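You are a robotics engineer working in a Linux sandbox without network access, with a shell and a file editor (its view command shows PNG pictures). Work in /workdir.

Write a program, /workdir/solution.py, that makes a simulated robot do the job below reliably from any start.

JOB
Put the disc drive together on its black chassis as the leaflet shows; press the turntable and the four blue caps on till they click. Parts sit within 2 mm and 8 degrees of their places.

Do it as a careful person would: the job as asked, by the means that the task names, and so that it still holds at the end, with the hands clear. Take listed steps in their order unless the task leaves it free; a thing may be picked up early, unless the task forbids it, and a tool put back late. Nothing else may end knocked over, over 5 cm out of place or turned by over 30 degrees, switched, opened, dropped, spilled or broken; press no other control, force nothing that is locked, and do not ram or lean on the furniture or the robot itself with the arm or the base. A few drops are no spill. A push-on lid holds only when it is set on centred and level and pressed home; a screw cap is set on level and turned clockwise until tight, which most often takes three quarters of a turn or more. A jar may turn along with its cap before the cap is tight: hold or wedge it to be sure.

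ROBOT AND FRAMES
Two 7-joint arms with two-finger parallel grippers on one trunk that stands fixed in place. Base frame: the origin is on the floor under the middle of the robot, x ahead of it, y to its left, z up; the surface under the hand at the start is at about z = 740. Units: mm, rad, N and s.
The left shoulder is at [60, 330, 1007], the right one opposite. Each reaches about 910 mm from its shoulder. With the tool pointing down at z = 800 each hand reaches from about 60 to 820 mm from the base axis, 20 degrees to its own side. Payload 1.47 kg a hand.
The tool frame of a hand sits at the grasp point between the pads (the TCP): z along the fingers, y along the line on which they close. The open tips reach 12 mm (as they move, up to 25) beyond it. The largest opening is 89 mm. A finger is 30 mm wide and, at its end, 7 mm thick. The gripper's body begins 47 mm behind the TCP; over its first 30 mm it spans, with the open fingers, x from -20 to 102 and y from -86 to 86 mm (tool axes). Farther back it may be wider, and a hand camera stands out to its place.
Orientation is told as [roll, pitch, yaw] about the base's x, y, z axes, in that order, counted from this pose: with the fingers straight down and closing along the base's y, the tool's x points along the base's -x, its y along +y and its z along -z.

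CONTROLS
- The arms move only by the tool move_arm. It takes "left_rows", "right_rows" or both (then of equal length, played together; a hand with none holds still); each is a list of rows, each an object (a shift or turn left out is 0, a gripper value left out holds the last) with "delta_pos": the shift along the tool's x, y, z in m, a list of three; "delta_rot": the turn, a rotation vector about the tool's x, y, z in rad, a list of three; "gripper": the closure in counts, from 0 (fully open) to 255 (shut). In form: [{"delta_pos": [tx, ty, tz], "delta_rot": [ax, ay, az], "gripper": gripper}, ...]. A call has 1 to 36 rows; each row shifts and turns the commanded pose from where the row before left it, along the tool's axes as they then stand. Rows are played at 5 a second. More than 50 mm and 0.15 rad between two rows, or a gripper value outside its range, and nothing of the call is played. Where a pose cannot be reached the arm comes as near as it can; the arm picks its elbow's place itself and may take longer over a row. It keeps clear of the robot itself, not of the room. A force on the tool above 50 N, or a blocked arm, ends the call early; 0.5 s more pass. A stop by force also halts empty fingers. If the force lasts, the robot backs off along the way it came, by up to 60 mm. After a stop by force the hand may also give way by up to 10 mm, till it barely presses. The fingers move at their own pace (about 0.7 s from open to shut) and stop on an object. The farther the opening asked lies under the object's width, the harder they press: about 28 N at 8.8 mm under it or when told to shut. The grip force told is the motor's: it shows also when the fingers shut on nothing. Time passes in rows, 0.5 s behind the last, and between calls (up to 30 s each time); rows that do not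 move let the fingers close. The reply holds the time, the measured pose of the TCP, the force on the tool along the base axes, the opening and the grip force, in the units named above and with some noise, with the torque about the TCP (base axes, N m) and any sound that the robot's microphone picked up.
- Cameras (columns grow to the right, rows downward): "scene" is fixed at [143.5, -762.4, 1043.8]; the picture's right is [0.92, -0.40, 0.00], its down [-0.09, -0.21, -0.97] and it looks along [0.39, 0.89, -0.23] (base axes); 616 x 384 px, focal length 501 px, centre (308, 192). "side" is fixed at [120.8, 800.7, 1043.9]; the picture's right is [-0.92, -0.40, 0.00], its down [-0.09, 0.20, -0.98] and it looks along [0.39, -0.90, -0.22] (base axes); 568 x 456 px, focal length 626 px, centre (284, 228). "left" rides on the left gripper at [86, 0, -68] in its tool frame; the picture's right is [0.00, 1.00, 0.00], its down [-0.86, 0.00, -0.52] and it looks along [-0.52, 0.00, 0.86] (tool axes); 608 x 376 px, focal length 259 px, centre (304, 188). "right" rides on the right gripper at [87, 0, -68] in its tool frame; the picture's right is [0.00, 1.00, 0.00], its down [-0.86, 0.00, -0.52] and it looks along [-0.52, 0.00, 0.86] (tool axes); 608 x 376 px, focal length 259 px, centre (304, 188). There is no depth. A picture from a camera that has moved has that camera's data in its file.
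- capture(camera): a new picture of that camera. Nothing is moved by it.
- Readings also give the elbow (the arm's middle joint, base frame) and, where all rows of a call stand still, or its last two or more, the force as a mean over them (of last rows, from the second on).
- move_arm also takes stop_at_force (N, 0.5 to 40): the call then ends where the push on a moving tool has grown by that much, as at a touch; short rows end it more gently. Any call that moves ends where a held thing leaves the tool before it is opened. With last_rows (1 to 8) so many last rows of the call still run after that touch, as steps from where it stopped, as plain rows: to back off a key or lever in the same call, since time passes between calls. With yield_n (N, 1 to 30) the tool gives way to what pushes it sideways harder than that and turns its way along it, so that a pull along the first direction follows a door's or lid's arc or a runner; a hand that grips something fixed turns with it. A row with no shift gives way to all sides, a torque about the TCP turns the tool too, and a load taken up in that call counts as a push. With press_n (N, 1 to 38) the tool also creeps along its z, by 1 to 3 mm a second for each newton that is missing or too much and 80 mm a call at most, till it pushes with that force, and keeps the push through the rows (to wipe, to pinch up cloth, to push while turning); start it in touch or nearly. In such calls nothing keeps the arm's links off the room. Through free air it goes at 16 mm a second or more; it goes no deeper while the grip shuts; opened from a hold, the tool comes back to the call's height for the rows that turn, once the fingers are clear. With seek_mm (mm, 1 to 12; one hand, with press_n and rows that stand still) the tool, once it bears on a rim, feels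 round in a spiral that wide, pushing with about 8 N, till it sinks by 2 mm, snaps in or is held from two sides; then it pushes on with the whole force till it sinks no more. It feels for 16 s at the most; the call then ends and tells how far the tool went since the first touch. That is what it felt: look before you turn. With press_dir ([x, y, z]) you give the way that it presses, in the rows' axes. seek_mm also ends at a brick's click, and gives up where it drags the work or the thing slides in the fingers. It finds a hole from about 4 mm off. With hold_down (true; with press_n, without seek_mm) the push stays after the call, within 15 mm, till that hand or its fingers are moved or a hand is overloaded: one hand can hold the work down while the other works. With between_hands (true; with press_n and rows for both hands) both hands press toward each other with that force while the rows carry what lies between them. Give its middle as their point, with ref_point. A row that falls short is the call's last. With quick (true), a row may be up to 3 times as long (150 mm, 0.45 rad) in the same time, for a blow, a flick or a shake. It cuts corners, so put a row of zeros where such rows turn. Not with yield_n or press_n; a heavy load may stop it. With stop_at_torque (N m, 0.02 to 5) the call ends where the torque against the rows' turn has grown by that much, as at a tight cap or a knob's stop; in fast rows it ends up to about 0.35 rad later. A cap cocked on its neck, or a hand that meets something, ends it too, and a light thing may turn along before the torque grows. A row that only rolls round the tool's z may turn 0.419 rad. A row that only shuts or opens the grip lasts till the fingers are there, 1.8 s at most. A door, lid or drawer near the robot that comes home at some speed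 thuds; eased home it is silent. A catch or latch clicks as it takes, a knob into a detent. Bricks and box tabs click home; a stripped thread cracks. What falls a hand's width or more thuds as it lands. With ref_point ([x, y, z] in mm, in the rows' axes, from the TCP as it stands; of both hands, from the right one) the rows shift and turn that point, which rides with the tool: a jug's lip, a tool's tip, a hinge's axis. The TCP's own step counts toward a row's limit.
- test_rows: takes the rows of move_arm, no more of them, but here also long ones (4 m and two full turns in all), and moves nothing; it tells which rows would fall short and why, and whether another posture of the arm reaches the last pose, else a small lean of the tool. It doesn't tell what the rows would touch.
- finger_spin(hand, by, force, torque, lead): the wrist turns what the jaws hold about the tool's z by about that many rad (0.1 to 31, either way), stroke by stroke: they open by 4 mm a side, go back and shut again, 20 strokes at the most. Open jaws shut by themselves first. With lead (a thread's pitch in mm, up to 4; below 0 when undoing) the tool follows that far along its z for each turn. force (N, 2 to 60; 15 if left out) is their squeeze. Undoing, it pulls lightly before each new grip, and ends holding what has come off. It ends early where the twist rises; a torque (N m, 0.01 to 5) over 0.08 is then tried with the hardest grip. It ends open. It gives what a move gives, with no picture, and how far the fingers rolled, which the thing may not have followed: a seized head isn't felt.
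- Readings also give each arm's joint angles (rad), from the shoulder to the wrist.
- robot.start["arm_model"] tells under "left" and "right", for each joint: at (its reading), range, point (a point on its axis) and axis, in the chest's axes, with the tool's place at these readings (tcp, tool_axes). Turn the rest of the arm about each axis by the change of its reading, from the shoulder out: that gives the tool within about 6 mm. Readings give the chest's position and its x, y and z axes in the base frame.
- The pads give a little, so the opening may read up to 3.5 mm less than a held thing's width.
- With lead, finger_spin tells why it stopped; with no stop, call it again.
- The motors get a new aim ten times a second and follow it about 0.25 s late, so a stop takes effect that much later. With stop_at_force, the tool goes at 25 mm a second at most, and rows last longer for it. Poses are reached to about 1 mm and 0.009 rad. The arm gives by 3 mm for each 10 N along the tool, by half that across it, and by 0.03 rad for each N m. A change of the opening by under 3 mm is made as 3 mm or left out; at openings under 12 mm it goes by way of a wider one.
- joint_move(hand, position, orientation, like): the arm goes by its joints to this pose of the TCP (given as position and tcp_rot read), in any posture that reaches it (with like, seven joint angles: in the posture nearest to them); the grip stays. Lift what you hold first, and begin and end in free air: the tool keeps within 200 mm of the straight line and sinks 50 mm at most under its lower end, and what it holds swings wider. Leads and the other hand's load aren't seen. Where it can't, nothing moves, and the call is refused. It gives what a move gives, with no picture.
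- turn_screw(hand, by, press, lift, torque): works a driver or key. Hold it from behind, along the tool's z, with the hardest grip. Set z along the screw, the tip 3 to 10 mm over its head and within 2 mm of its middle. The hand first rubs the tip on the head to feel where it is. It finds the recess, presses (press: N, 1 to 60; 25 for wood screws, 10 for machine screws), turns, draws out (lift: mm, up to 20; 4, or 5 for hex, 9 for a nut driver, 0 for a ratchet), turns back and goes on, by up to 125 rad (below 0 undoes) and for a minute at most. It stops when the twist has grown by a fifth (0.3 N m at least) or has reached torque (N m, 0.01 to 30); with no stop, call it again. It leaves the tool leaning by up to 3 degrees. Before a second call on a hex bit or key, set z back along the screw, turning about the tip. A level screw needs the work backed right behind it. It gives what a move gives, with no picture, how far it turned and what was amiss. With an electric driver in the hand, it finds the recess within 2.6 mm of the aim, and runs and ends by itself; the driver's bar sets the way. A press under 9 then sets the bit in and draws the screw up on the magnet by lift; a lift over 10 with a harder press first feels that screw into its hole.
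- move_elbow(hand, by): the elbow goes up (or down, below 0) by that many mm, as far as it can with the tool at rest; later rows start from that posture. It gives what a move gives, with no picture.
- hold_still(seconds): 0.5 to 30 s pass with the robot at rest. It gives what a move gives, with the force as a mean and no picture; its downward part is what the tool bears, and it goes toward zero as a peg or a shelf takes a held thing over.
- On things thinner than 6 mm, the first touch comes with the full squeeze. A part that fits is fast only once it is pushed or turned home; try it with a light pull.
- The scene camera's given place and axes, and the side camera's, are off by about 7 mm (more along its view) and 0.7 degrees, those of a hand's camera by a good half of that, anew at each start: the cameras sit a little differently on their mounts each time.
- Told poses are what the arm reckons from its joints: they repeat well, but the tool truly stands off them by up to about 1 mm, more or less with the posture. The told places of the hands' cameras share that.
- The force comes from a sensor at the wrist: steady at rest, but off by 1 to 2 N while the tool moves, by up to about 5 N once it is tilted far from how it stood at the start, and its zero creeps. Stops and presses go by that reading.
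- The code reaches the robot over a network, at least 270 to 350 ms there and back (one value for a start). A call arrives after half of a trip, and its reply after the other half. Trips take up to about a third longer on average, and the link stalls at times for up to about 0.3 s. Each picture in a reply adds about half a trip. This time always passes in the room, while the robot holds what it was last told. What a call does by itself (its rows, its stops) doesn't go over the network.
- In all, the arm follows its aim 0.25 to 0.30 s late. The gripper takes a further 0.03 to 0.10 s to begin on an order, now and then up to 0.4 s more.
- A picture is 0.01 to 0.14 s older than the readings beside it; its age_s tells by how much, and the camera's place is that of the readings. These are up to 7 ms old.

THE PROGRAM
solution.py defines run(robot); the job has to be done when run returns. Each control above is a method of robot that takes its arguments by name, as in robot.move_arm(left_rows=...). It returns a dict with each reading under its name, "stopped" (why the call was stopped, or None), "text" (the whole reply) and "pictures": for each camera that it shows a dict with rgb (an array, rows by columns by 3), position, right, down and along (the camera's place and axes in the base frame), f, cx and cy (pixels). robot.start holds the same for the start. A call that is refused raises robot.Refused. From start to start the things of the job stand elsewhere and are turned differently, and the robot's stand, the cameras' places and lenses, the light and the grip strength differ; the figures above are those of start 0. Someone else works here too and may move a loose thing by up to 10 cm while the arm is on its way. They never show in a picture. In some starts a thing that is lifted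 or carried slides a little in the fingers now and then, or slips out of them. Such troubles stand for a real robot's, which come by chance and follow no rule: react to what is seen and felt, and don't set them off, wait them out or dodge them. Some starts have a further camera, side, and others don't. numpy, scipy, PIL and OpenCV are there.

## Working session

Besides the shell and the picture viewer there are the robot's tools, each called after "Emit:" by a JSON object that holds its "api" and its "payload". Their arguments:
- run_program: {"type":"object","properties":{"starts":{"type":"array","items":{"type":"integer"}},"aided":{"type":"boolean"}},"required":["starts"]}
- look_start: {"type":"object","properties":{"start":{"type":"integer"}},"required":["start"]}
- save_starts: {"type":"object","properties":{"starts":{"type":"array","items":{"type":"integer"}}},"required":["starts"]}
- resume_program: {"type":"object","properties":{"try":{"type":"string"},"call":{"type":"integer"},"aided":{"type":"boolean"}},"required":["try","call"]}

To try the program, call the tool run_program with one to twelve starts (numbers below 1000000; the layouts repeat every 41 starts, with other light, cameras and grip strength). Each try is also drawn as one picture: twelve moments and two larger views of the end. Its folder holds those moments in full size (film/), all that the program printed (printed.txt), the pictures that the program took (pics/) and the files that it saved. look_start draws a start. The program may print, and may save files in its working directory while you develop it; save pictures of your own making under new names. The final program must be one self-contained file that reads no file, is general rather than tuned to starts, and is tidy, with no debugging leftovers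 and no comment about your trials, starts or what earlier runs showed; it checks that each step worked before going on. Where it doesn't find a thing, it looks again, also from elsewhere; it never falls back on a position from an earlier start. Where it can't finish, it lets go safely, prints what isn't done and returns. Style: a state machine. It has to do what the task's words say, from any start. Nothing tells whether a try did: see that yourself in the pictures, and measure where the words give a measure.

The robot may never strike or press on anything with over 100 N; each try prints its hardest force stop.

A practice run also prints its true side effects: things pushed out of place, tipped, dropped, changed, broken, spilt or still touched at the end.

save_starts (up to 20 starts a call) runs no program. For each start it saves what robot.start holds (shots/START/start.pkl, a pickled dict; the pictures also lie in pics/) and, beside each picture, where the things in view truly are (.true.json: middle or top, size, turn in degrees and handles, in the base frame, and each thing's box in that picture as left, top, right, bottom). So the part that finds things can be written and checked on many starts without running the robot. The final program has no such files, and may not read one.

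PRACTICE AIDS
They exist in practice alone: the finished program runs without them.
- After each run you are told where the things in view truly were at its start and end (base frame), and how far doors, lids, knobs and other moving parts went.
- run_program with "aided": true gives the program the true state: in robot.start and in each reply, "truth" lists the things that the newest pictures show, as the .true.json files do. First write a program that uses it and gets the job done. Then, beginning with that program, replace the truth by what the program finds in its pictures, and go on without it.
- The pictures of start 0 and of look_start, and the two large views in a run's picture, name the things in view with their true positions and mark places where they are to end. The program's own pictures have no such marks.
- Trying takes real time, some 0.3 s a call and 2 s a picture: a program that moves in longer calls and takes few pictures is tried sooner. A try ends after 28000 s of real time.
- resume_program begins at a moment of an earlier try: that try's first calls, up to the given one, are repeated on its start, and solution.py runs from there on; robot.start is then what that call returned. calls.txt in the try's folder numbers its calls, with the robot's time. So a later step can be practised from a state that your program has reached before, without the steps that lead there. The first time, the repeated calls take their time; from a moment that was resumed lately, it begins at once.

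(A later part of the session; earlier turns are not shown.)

View /tmp/l.png

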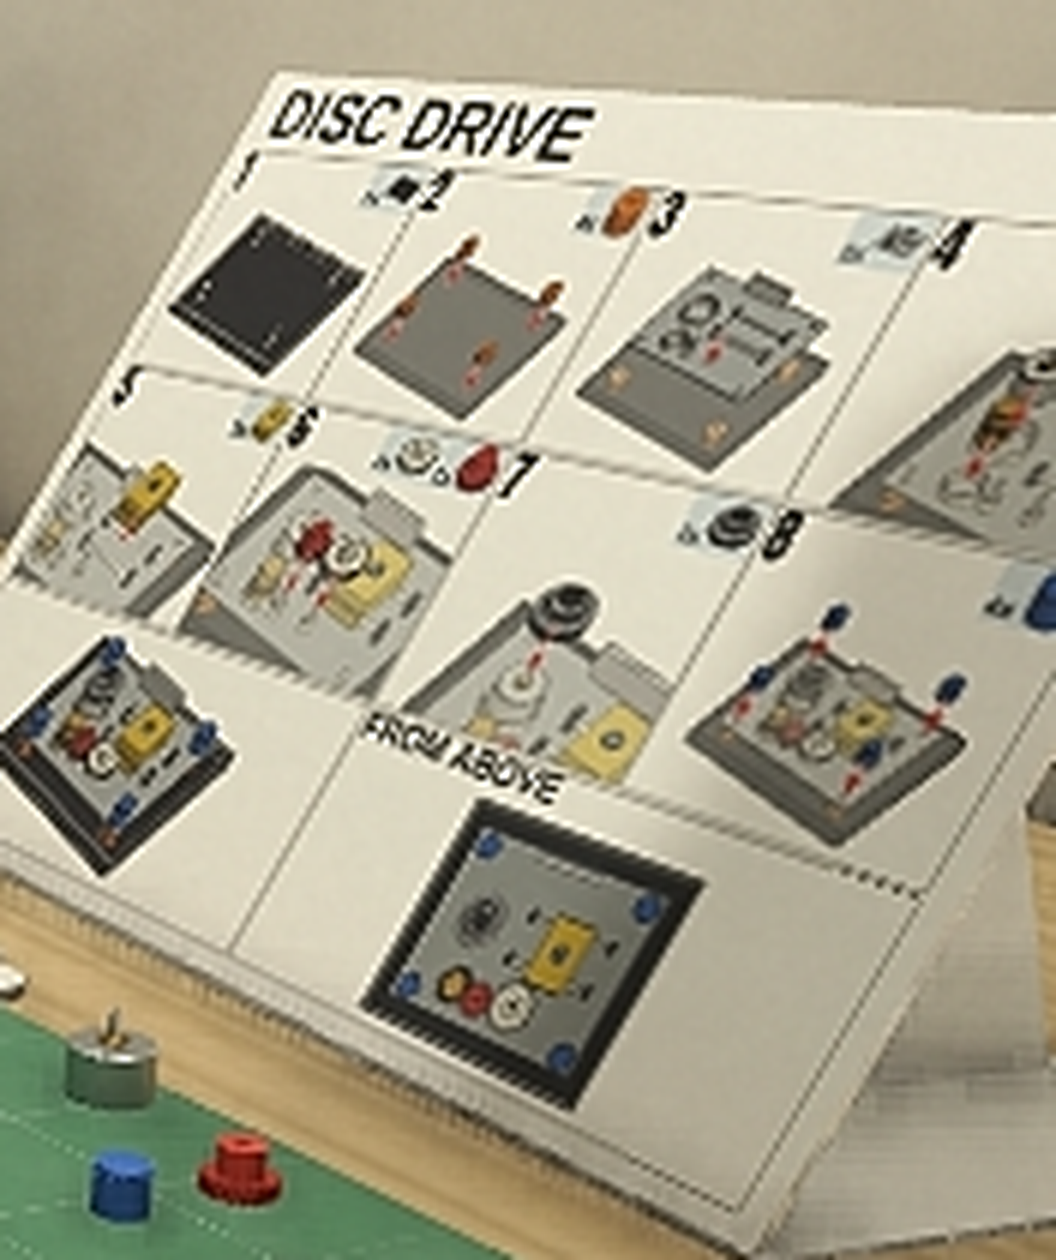

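```bash
cd /workdir; cat > /tmp/a.py <<'E'
import json,glob,pickle
for s in range(40):
    th={}
    for f in glob.glob(f'shots/{s}/pics/*.true.json'):
        for t in json.load(open(f))['things']:
            th[(t['name'],tuple(t['centre']))]=t
    b=([t for t in th.values() if 'board' in t['name']]+[dict(centre=[0,0],yaw=0)])[0]
    d=[t for t in th.values() if 'deck' in t['name']][0]
    P=[t for t in th.values() if 'board' not in t['name']]
    if s>11: print(s,len(P),'board',b['centre'][:2],b['yaw'],'deck',d['centre'],d['yaw'],d['tilt'],'x',min(t['centre'][0] for t in P),max(t['centre'][0] for t in P),'y',min(t['centre'][1] for t in P),max(t['centre'][1] for t in P),[(t['name'].split()[-1] if 'gear' not in t['name'] and 'motor' not in t['name'] else t['name'],t['tilt']) for t in P if t['tilt']>0 and t is not d])
E
python3 /tmp/a.py
python3 -c "
from PIL import Image
S=[1,2,6,10,12,13]
W=Image.new('RGB',(608*3,376*4))
for i,s in enumerate(S):
    W.paste(Image.open(f'shots/{s}/pics/000_left.png'),(608*(i%3),376*(i//3)*2))
    W.paste(Image.open(f'shots/{s}/pics/000_scene.png').crop((8,8,616,384)),(608*(i%3),376*((i//3)*2+1)))
W.save('/tmp/l.png')
"
```

```text
12 16 board [0, 0] 0 deck [365.0, 419.0, 758.0] 15.0 0 x 343.0 662.0 y -210.0 419.0 [('feed motor', 92)]
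13 15 board [541.0, 100.0] -90.0 deck [601.0, 386.0, 763.0] -66.0 4 x 371.0 695.0 y -245.0 438.0 []
14 15 board [591.0, 0.0] -90.0 deck [689.0, 267.0, 764.0] 0.0 7 x 422.0 742.0 y -363.0 342.0 [('spindle motor', 26)]Traceback (most recent call last):
  File "/tmp/a.py", line 10, in <module>
    if s>11: print(s,len(P),'board',b['centre'][:2],b['yaw'],'deck',d['centre'],d['yaw'],d['tilt'],'x',min(t['centre'][0] for t in P),max(t['centre'][0] for t in P),'y',min(t['centre'][1] for t in P),max(t['centre'][1] for t in P),[(t['name'].split()[-1] if 'gear' not in t['name'] and 'motor' not in t['name'] else t['name'],t['tilt']) for t in P if t['tilt']>0 and t is not d])
                                                                                                                                                                                                                                                                                                                                                               ~^^^^^^^^
KeyError: 'tilt'
```

View /tmp/l.png

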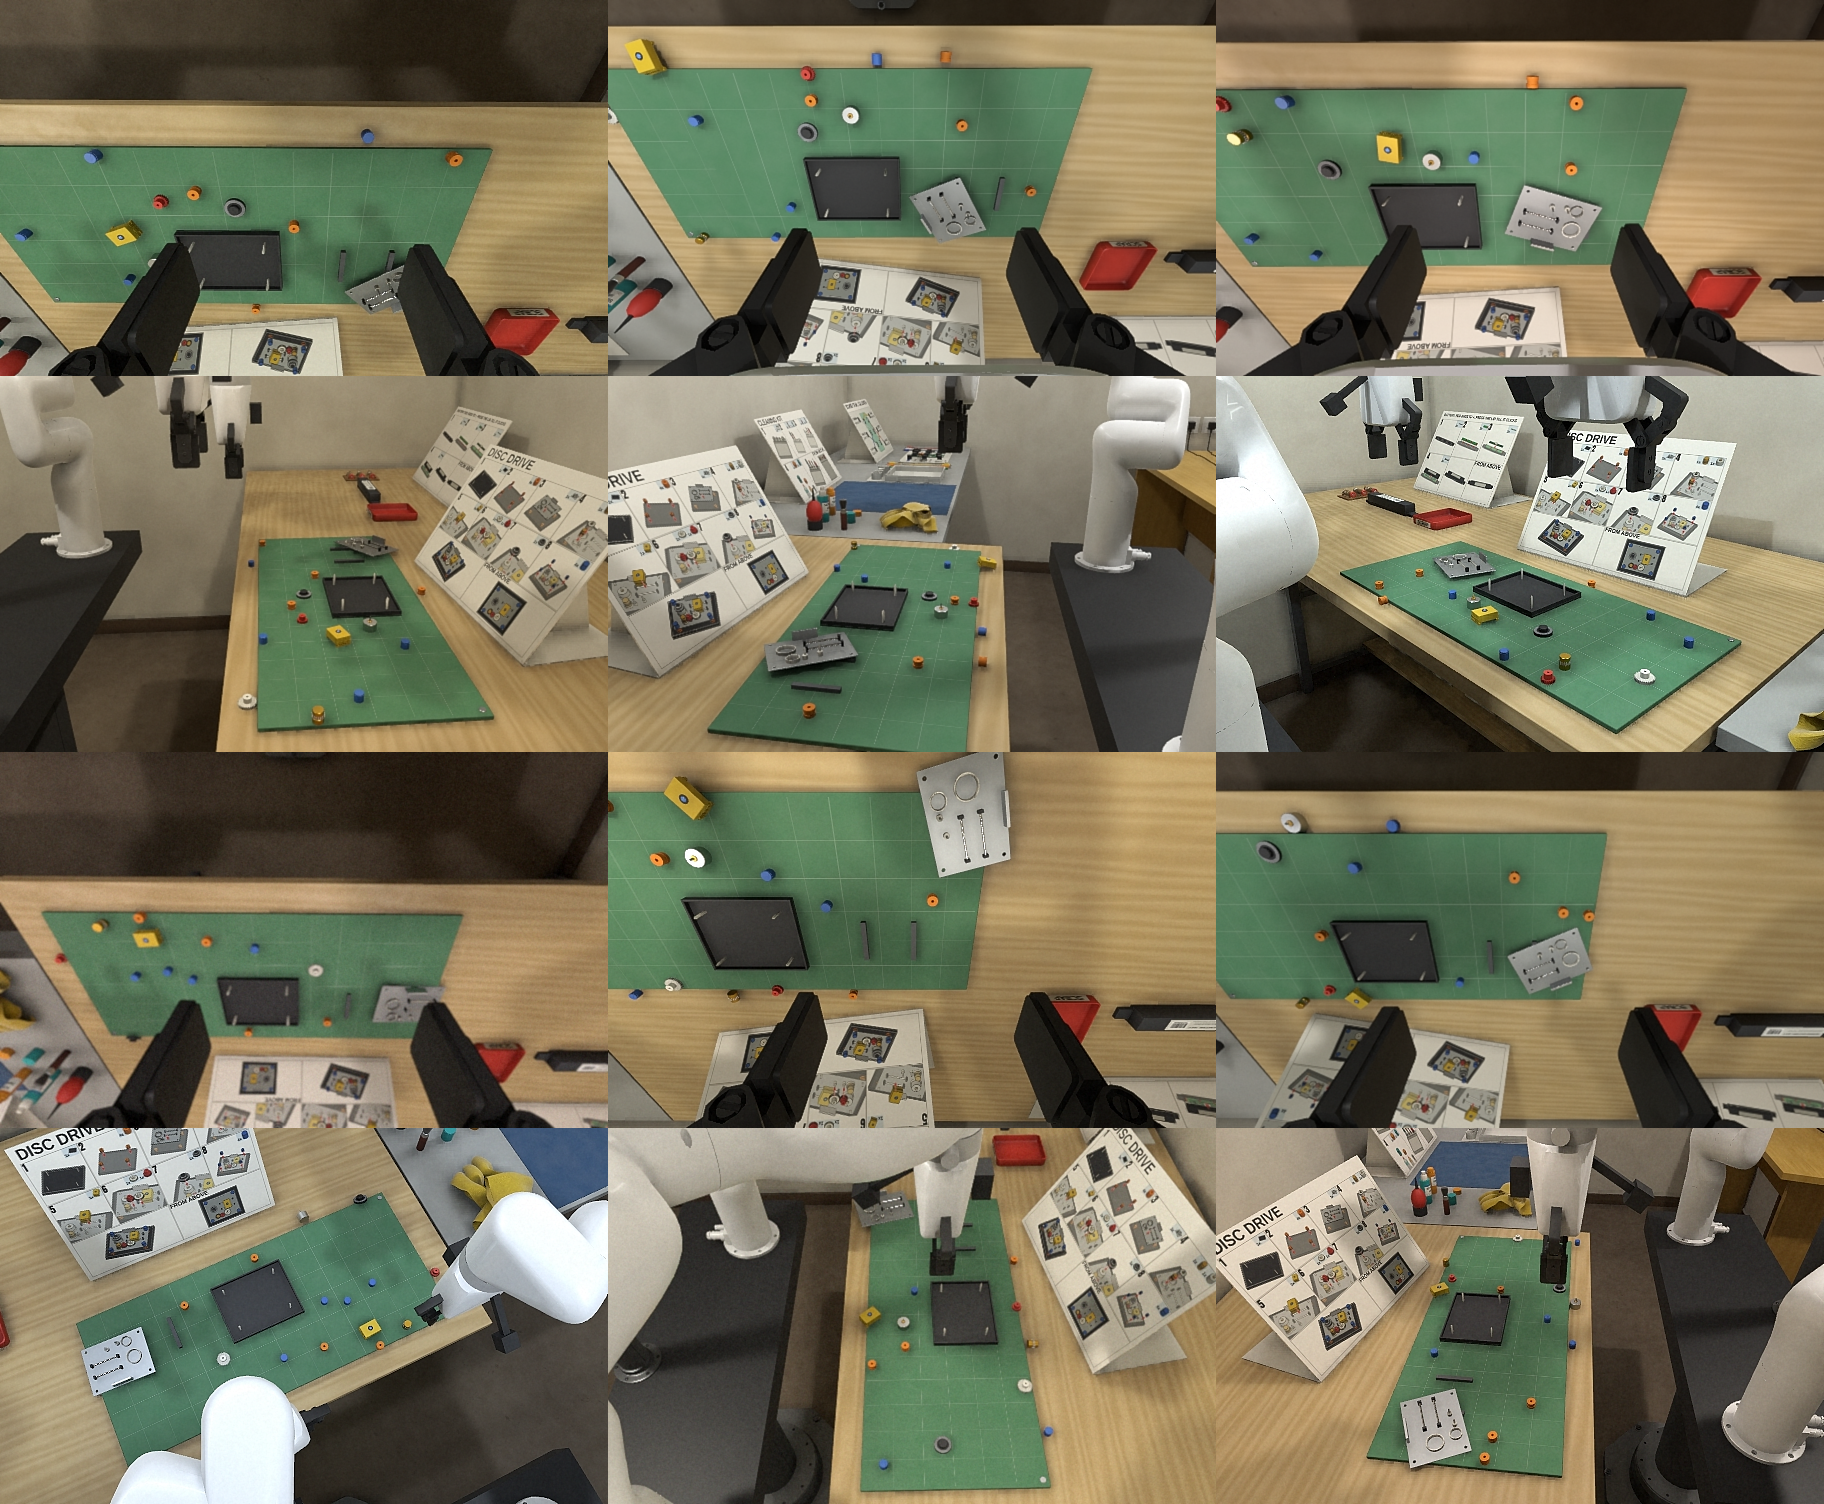

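Emit:
{"api": "save_starts", "payload": {"starts": [40]}}

```text
shots/40: start.pkl, pics/000_scene.true.json, pics/000_right.true.json, pics/000_left.true.json, pics/000_side.true.json
```

```bash
cd /workdir; cat > /tmp/a.py <<'E'
import json,glob,pickle
for s in range(41):
    th={}
    for f in glob.glob(f'shots/{s}/pics/*.true.json'):
        for t in json.load(open(f))['things']:
            th[(t['name'],tuple(t.get('centre',[0,0,0])))]=t
    b=([t for t in th.values() if 'board' in t['name']]+[dict(centre=[0,0],yaw=0)])[0]
    d=[t for t in th.values() if 'deck' in t['name']][0]
    P=[t for t in th.values() if 'board' not in t['name'] and 'tilt' in t]
    O=[t for t in th.values() if 'tilt' not in t or t['name'].split()[-1] not in 'board deck cap damper gear motor sled turntable']
    if s>11: print(s,len(P),'board',b['centre'][:2],'deck',d['centre'],d['yaw'],d['tilt'],'x',min(t['centre'][0] for t in P),max(t['centre'][0] for t in P),'y',min(t['centre'][1] for t in P),max(t['centre'][1] for t in P),[(t['name'].split()[-1] if 'gear' not in t['name'] and 'motor' not in t['name'] else t['name'],t['tilt']) for t in P if t['tilt']>0 and t is not d],[(o['name'],o.get('centre'),o.get('size')) for o in O])
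E
python3 /tmp/a.py
```

```text
12 16 board [0, 0] deck [365.0, 419.0, 758.0] 15.0 0 x 343.0 662.0 y -210.0 419.0 [('feed motor', 92)] [('drive chassis', [531.0, 100.0, 761.0], [156.0, 126.0, 27.0])]
13 15 board [541.0, 100.0] deck [601.0, 386.0, 763.0] -66.0 4 x 371.0 695.0 y -245.0 438.0 [] []
14 15 board [591.0, 0.0] deck [689.0, 267.0, 764.0] 0.0 7 x 422.0 742.0 y -363.0 342.0 [('spindle motor', 26)] []
15 15 board [0, 0] deck [559.0, 358.0, 758.0] 115.0 0 x 473.0 808.0 y -298.0 358.0 [] [('yellow duster', [685.0, -515.0, 762.0], None)]
16 15 board [641.0, -50.0] deck [703.0, 266.0, 761.0] -53.0 4 x 469.0 767.0 y -406.0 278.0 [('sled', 14), ('cap', 87)] []
17 15 board [541.0, 0.0] deck [458.0, 335.0, 758.0] -120.0 0 x 373.0 708.0 y -341.0 335.0 [('damper', 90)] []
18 15 board [541.0, 0.0] deck [564.0, 221.0, 765.0] -115.0 0 x 375.0 705.0 y -358.0 317.0 [('damper', 90), ('large gear', 30)] []
19 15 board [541.0, -100.0] deck [567.0, 67.0, 764.0] -175.0 7 x 391.0 704.0 y -462.0 148.0 [('cap', 87), ('turntable', 18)] []
20 15 board [641.0, 0.0] deck [721.0, 265.0, 764.0] -164.0 6 x 475.0 774.0 y -359.0 265.0 [] []
21 15 board [541.0, 0.0] deck [464.0, 335.0, 758.0] 93.0 0 x 364.0 706.0 y -360.0 335.0 [('spindle motor', 90), ('large gear', 33), ('sled', 13), ('cap', 87), ('cap', 87), ('turntable', 32)] []
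22 15 board [541.0, 0.0] deck [627.0, 179.0, 765.0] -118.0 6 x 370.0 709.0 y -364.0 292.0 [('sled', 14)] []
23 15 board [491.0, 50.0] deck [574.0, 223.0, 765.0] 64.0 0 x 322.0 662.0 y -263.0 308.0 [] []
24 15 board [591.0, -100.0] deck [704.0, 75.0, 762.0] 105.0 6 x 420.0 743.0 y -432.0 187.0 [] []
25 16 board [0, 0] deck [545.0, 237.0, 763.0] 81.0 4 x 323.0 662.0 y -412.0 286.0 [('spindle motor', 26)] [('drive chassis', [531.0, -50.0, 761.0], [156.0, 126.0, 27.0])]
26 15 board [691.0, -100.0] deck [694.0, 212.0, 761.0] 82.0 4 x 554.0 799.0 y -420.0 218.0 [] []
27 15 board [541.0, 0.0] deck [428.0, 264.0, 758.0] 28.0 0 x 394.0 715.0 y -330.0 264.0 [('feed motor', 92), ('cap', 87), ('turntable', 6)] []
28 15 board [0, 0] deck [474.0, 419.0, 756.0] 166.0 6 x 444.0 712.0 y -313.0 419.0 [('sled', 22)] [('yellow duster', [635.0, -515.0, 762.0], None)]
29 15 board [0, 0] deck [504.0, 418.0, 758.0] -162.0 0 x 441.0 761.0 y -247.0 418.0 [] [('yellow duster', [635.0, -464.0, 762.0], None)]
30 15 board [541.0, 50.0] deck [636.0, 242.0, 764.0] -19.0 5 x 388.0 704.0 y -306.0 359.0 [('small gear', 40), ('sled', 23)] []
31 16 board [0, 0] deck [501.0, 292.0, 758.0] 11.0 0 x 371.0 708.0 y -412.0 292.0 [('spindle motor', 25), ('turntable', 18)] [('drive chassis', [581.0, -50.0, 761.0], [156.0, 126.0, 27.0])]
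32 15 board [541.0, 50.0] deck [542.0, 334.0, 763.0] -91.0 4 x 373.0 705.0 y -315.0 372.0 [] []
33 16 board [0, 0] deck [547.0, 335.0, 764.0] -95.0 6 x 373.0 690.0 y -263.0 406.0 [('spindle motor', 24), ('large gear', 37)] [('drive chassis', [581.0, 100.0, 761.0], [156.0, 126.0, 27.0])]
34 15 board [541.0, 50.0] deck [607.0, 271.0, 765.0] -135.0 0 x 373.0 706.0 y -289.0 328.0 [('spindle motor', 31), ('sled', 13)] []
35 15 board [591.0, 0.0] deck [696.0, 193.0, 763.0] 71.0 6 x 419.0 733.0 y -327.0 320.0 [('cap', 87)] []
36 15 board [641.0, -50.0] deck [666.0, 224.0, 764.0] 154.0 5 x 471.0 804.0 y -403.0 224.0 [('turntable', 34)] []
37 15 board [641.0, 0.0] deck [720.0, 198.0, 765.0] 47.0 0 x 471.0 807.0 y -340.0 330.0 [] []
38 15 board [691.0, -100.0] deck [730.0, 176.0, 763.0] 11.0 5 x 527.0 857.0 y -438.0 176.0 [('spindle motor', 27), ('turntable', 22)] []
39 15 board [541.0, 0.0] deck [580.0, 318.0, 760.0] 27.0 4 x 387.0 726.0 y -363.0 318.0 [('feed motor', 92), ('sled', 14)] []
40 15 board [491.0, -100.0] deck [452.0, 251.0, 758.0] 169.0 0 x 326.0 662.0 y -421.0 251.0 [('feed motor', 92), ('sled', 30)] []
```

```bash
mkdir -p /workdir/dev; cd /workdir; cat > dev/x0.py <<'E'
import numpy as np, time, pickle
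from scipy.spatial.transform import Rotation as Rot
R0=np.diag([-1.,1.,-1.])
def ori(yaw=0,pitch=0):
    return Rot.from_euler('z',yaw).as_matrix()@Rot.from_euler('y',pitch).as_matrix()@R0
class B:
    def __init__(s,robot):
        s.r=robot; s.last=robot.start; s.log=[]
    def pose(s,h):
        return np.array(s.last[h+'_position'],float), Rot.from_euler('xyz',s.last[h+'_tcp_rot']).as_matrix()@R0
    def rows(s,h,p,R,g=None,step=45,rs=0.14):
        p0,Ra=s.pose(h); p=np.array(p,float)
        rv=Rot.from_matrix(Ra.T@R).as_rotvec()
        n=int(max(1,np.ceil(np.linalg.norm(p-p0)/step),np.ceil(np.linalg.norm(rv)/rs)))
        out=[]
        for i in range(n):
            Ri=Ra@Rot.from_rotvec(rv*i/n).as_matrix()
            r=dict(delta_pos=list(map(float,Ri.T@(p-p0)/n/1000)),delta_rot=list(map(float,rv/n)))
            if g is not None: r['gripper']=g
            out.append(r)
        return out
    def go(s,h,p,R,g=None,step=45,**k):
        rows=s.rows(h,p,R,g,step)
        for i in range(0,len(rows),36):
            s.last=s.r.move_arm(**{h+'_rows':rows[i:i+36]},**k)
        q,Q=s.pose(h)
        print(h,'t',s.last['clock'],'err',np.round(q-p,1),np.round(Rot.from_matrix(Q@R.T).as_rotvec(),3),s.last['stopped'],'F',s.last[h+'_wrist_force'],'w',s.last[h+'_grip_width'],list(s.last.get('pictures',{})))
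    def cap(s,h,tag=''):
        r=s.r.capture(camera=h)
        s.log.append((tag,h,r)); return r
    def save(s): pickle.dump(s.log,open('log.pkl','wb'))
E
cat dev/x0.py > solution.py; cat >> solution.py <<'E'
def run(robot):
    b=B(robot)
    print([m for m in dir(robot) if not m.startswith('_')])
    b.go('left',[475,320,830],ori(0)); print(b.last['text'])
    r=b.cap('left','deck'); print(r['text']); print(r.keys())
    b.go('left',[500,320,800],ori(0)); b.cap('left','deck')
    b.go('left',[475,300,800],ori(-1.57)); b.cap('left','deck')
    b.go('left',[500,320,800],ori(0,-0.5)); b.cap('left','deck')
    b.go('left',[600,0,840],ori(0)); b.cap('left','chassis')
    b.go('left',[660,80,960],ori(0,-0.45)); b.cap('left','leaflet')
    b.go('left',[660,-50,960],ori(0,-0.45)); b.cap('left','leaflet')
    b.go('left',[700,-50,880],ori(0,-0.45)); b.cap('left','leaflet')
    b.go('left',[450,250,1000],ori(0))
    b.go('right',[490,-140,785],ori(0)); b.cap('right','sled')
    b.go('right',[670,-180,790],ori(0)); b.cap('right','spindle')
    b.go('right',[720,-45,800],ori(0)); b.cap('right','gear')
    b.go('right',[400,-319,785],ori(0)); b.cap('right','turntable')
    b.go('right',[450,-30,785],ori(0)); b.cap('right','damper')
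    b.save()
E
```

```text
(no output)
```

Emit:
{"api": "run_program", "payload": {"starts": [0], "aided": true}}

```text
start 0: the program ran to its end; ended at 40 s after 27 calls; force stops 0; side effects: none; picture: runs/004_start0/film.png
truly, at the start (base frame, mm): rubber damper middle [372.0, 130.0, 746.0], turned 145.0 degrees; rubber damper middle [481.0, 90.0, 754.0], turned -81.0 degrees; rubber damper middle [450.0, -6.0, 754.0], turned 138.0 degrees; rubber damper middle [432.0, -47.0, 754.0], turned 73.0 degrees; steel deck middle [475.0, 320.0, 758.0], turned 99.0 degrees; spindle motor middle [676.0, -146.0, 760.0], turned -34.0 degrees; feed motor middle [448.0, -140.0, 757.0], turned 120.0 degrees; small gear middle [662.0, -211.0, 754.0], turned -125.0 degrees; large gear middle [712.0, -45.0, 746.0], turned 99.0 degrees; laser sled middle [507.0, -140.0, 756.0], turned 89.0 degrees; retaining cap middle [625.0, 150.0, 754.0], turned -35.0 degrees; retaining cap middle [533.0, -334.0, 754.0], turned 109.0 degrees; retaining cap middle [540.0, -194.0, 754.0], turned 91.0 degrees; retaining cap middle [627.0, -209.0, 754.0], turned 62.0 degrees; turntable middle [380.0, -319.0, 752.0], turned -110.0 degrees; green antistatic board middle [541.0, 0.0, 747.0], turned -90.0 degrees
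truly, at the end (base frame, mm): rubber damper middle [372.0, 130.0, 746.0], turned 145.0 degrees; rubber damper middle [481.0, 90.0, 754.0], turned -81.0 degrees; rubber damper middle [450.0, -6.0, 754.0], turned 138.0 degrees; rubber damper middle [432.0, -47.0, 754.0], turned 73.0 degrees; steel deck middle [475.0, 320.0, 758.0], turned 99.0 degrees; spindle motor middle [676.0, -146.0, 760.0], turned -34.0 degrees; feed motor middle [448.0, -140.0, 757.0], turned 120.0 degrees; small gear middle [662.0, -211.0, 754.0], turned -125.0 degrees; large gear middle [712.0, -45.0, 746.0], turned 99.0 degrees; laser sled middle [559.0, -133.0, 756.0], turned 92.0 degrees; retaining cap middle [625.0, 150.0, 754.0], turned -35.0 degrees; retaining cap middle [533.0, -334.0, 754.0], turned 109.0 degrees; retaining cap middle [540.0, -194.0, 754.0], turned 91.0 degrees; retaining cap middle [627.0, -209.0, 754.0], turned 62.0 degrees; turntable middle [380.0, -319.0, 752.0], turned -110.0 degrees; green antistatic board middle [541.0, 0.0, 747.0], turned -90.0 degrees
['Refused', 'start']
left t 3.6 err [0.4 0.1 0. ] [-0.002  0.    -0.002] None F [-0.2, 0.2, 0.1] w 88.8 []
clock: 3.6
left_position: [475.4, 320.1, 830.0]
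left_tcp_rot: [-0.002, 0.0, -0.002]
left_wrist_force: [-0.2, 0.2, 0.1]
left_torque: [-0.04, -0.04, 0.01]
left_grip_width: 88.8
left_grip_force: 0.0
left_joint angles: [1.693, -0.646, -1.632, 2.365, -0.843, 0.934, -2.506]
left_elbow: [134.1, 501.1, 1239.0]
right_position: [395.7, -240.6, 1063.9]
right_tcp_rot: [0.0, 0.0, 0.0]
right_wrist_force: [-0.3, 0.3, -0.1]
right_torque: [-0.05, -0.05, 0.0]
right_grip_width: 88.8
right_grip_force: 0.1
right_joint angles: [1.323, -0.696, -0.756, 2.168, -0.456, 1.525, -2.421]
right_elbow: [56.0, -493.1, 1255.8]
left joints allow a turn about the tool's z of: [0.698, -6.109]
chest position: [-0.0, -0.1, 1007.2]
chest axes: [[1.0, 0.0001, 0.0], [-0.0001, 1.0, 0.0], [0.0, 0.0, 1.0]]
taken
dict_keys(['stopped', 'text', 'taken', 'truth', 'pictures'])
left t 5.2 err [-0.7 -0.3  0. ] [ 0.     0.002 -0.002] None F [0.2, -0.5, -0.1] w 88.8 []
left t 8.2 err [11.6  9.9 -0.1] [-0.002 -0.002  0.699] None F [0.4, -0.1, 0.0] w 88.8 []
left t 11.2 err [-0.7 -0.6  0.5] [0.004 0.004 0.002] None F [0.1, 0.1, -0.1] w 88.8 []
left t 14.2 err [-0.7 -0.4  0. ] [-0.    -0.002 -0.005] None F [0.3, 0.2, -0.3] w 88.8 []
left t 16.4 err [-1.1  0.2  0.5] [-0.002  0.003  0.004] None F [-0.1, 0.1, 0.2] w 88.8 []
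left t 19.1 err [ 1.1  1.9 -0.3] [ 0.002 -0.004 -0.001] None F [-0.3, 0.0, 0.1] w 88.8 []
left t 21.8 err [-7.8  0.1 13.5] [-0.002 -0.002  0.001] None F [0.2, 0.1, -0.1] w 88.8 []
left t 25.1 err [ 0.1 -0.3  1.1] [ 0.     0.    -0.003] None F [-0.1, 0.1, 0.0] w 88.8 []
right t 27.6 err [-0.1  0.1  0.1] [-0.002  0.004  0.   ] None F [0.5, 0.3, 0.5] w 88.8 []
right t 30.1 err [ 0.1 -0.7 -0.5] [0.    0.002 0.   ] None F [-0.3, -0.2, -0.5] w 88.8 []
right t 32.7 err [ -7.4 -21.5  -0.8] [ 0.    -0.005  0.002] None F [0.0, 0.0, 0.2] w 88.8 []
right t 36.1 err [-1.7  1.6 -0.5] [ 0.004 -0.005  0.   ] None F [0.4, 0.3, -0.1] w 88.8 []
right t 38.9 err [ 1.4 -0.3 -1.5] [-0.007  0.004 -0.005] None F [0.1, -0.6, -0.3] w 88.8 []
```

```bash
cd /workdir; ls runs/004_start0 runs/004_start0/pics; cat runs/004_start0/calls.txt | head -8; cat > dev/mont.py <<'E'
import sys
from PIL import Image
def mont(files,out,cols=2,scale=1.5,crop=None):
    ims=[Image.open(f).convert('RGB') if isinstance(f,str) else Image.fromarray(f) for f in files]
    if crop: ims=[i.crop(crop) for i in ims]
    ims=[i.resize((int(i.width*scale),int(i.height*scale)),Image.BICUBIC) for i in ims]
    w=max(i.width for i in ims);h=max(i.height for i in ims)
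    W=Image.new('RGB',(w*cols,h*((len(ims)+cols-1)//cols)))
    for k,i in enumerate(ims): W.paste(i,(w*(k%cols),h*(k//cols)))
    W.save(out)
if __name__=='__main__':
    mont(sys.argv[4:],sys.argv[1],int(sys.argv[2]),float(sys.argv[3]))
E
python3 - <<'E'
import sys,glob; sys.path.insert(0,'dev')
from mont import mont
f=sorted(glob.glob('runs/004_start0/pics/*.png')); f=[x for x in f if '000_' not in x]; print(f)
mont(f[0:4],'/tmp/a.png',2,1.5); mont(f[4:8],'/tmp/b.png',2,1.5); mont(f[8:],'/tmp/c.png',2,1.5)
E
```

```text
runs/004_start0:
calls.txt
film
film.png
log.pkl
pics
printed.txt
solution.py

runs/004_start0/pics:
000_left.json
000_left.png
000_right.json
000_right.png
000_scene.json
000_scene.png
000_side.json
000_side.png
002_left.json
002_left.png
005_left.json
005_left.png
007_left.json
007_left.png
010_left.json
010_left.png
012_left.json
012_left.png
015_left.json
015_left.png
017_left.json
017_left.png
020_left.json
020_left.png
024_right.json
024_right.png
026_right.json
026_right.png
029_right.json
029_right.png
031_right.json
031_right.png
034_right.json
034_right.png
1 3.6 s move_arm
2 4.0 s capture
3 5.2 s move_arm
4 5.5 s capture
5 8.2 s move_arm
6 8.6 s capture
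7 11.2 s move_arm
8 11.5 s capture
['runs/004_start0/pics/002_left.png', 'runs/004_start0/pics/005_left.png', 'runs/004_start0/pics/007_left.png', 'runs/004_start0/pics/010_left.png', 'runs/004_start0/pics/012_left.png', 'runs/004_start0/pics/015_left.png', 'runs/004_start0/pics/017_left.png', 'runs/004_start0/pics/020_left.png', 'runs/004_start0/pics/024_right.png', 'runs/004_start0/pics/026_right.png', 'runs/004_start0/pics/029_right.png', 'runs/004_start0/pics/031_right.png', 'runs/004_start0/pics/034_right.png']
```

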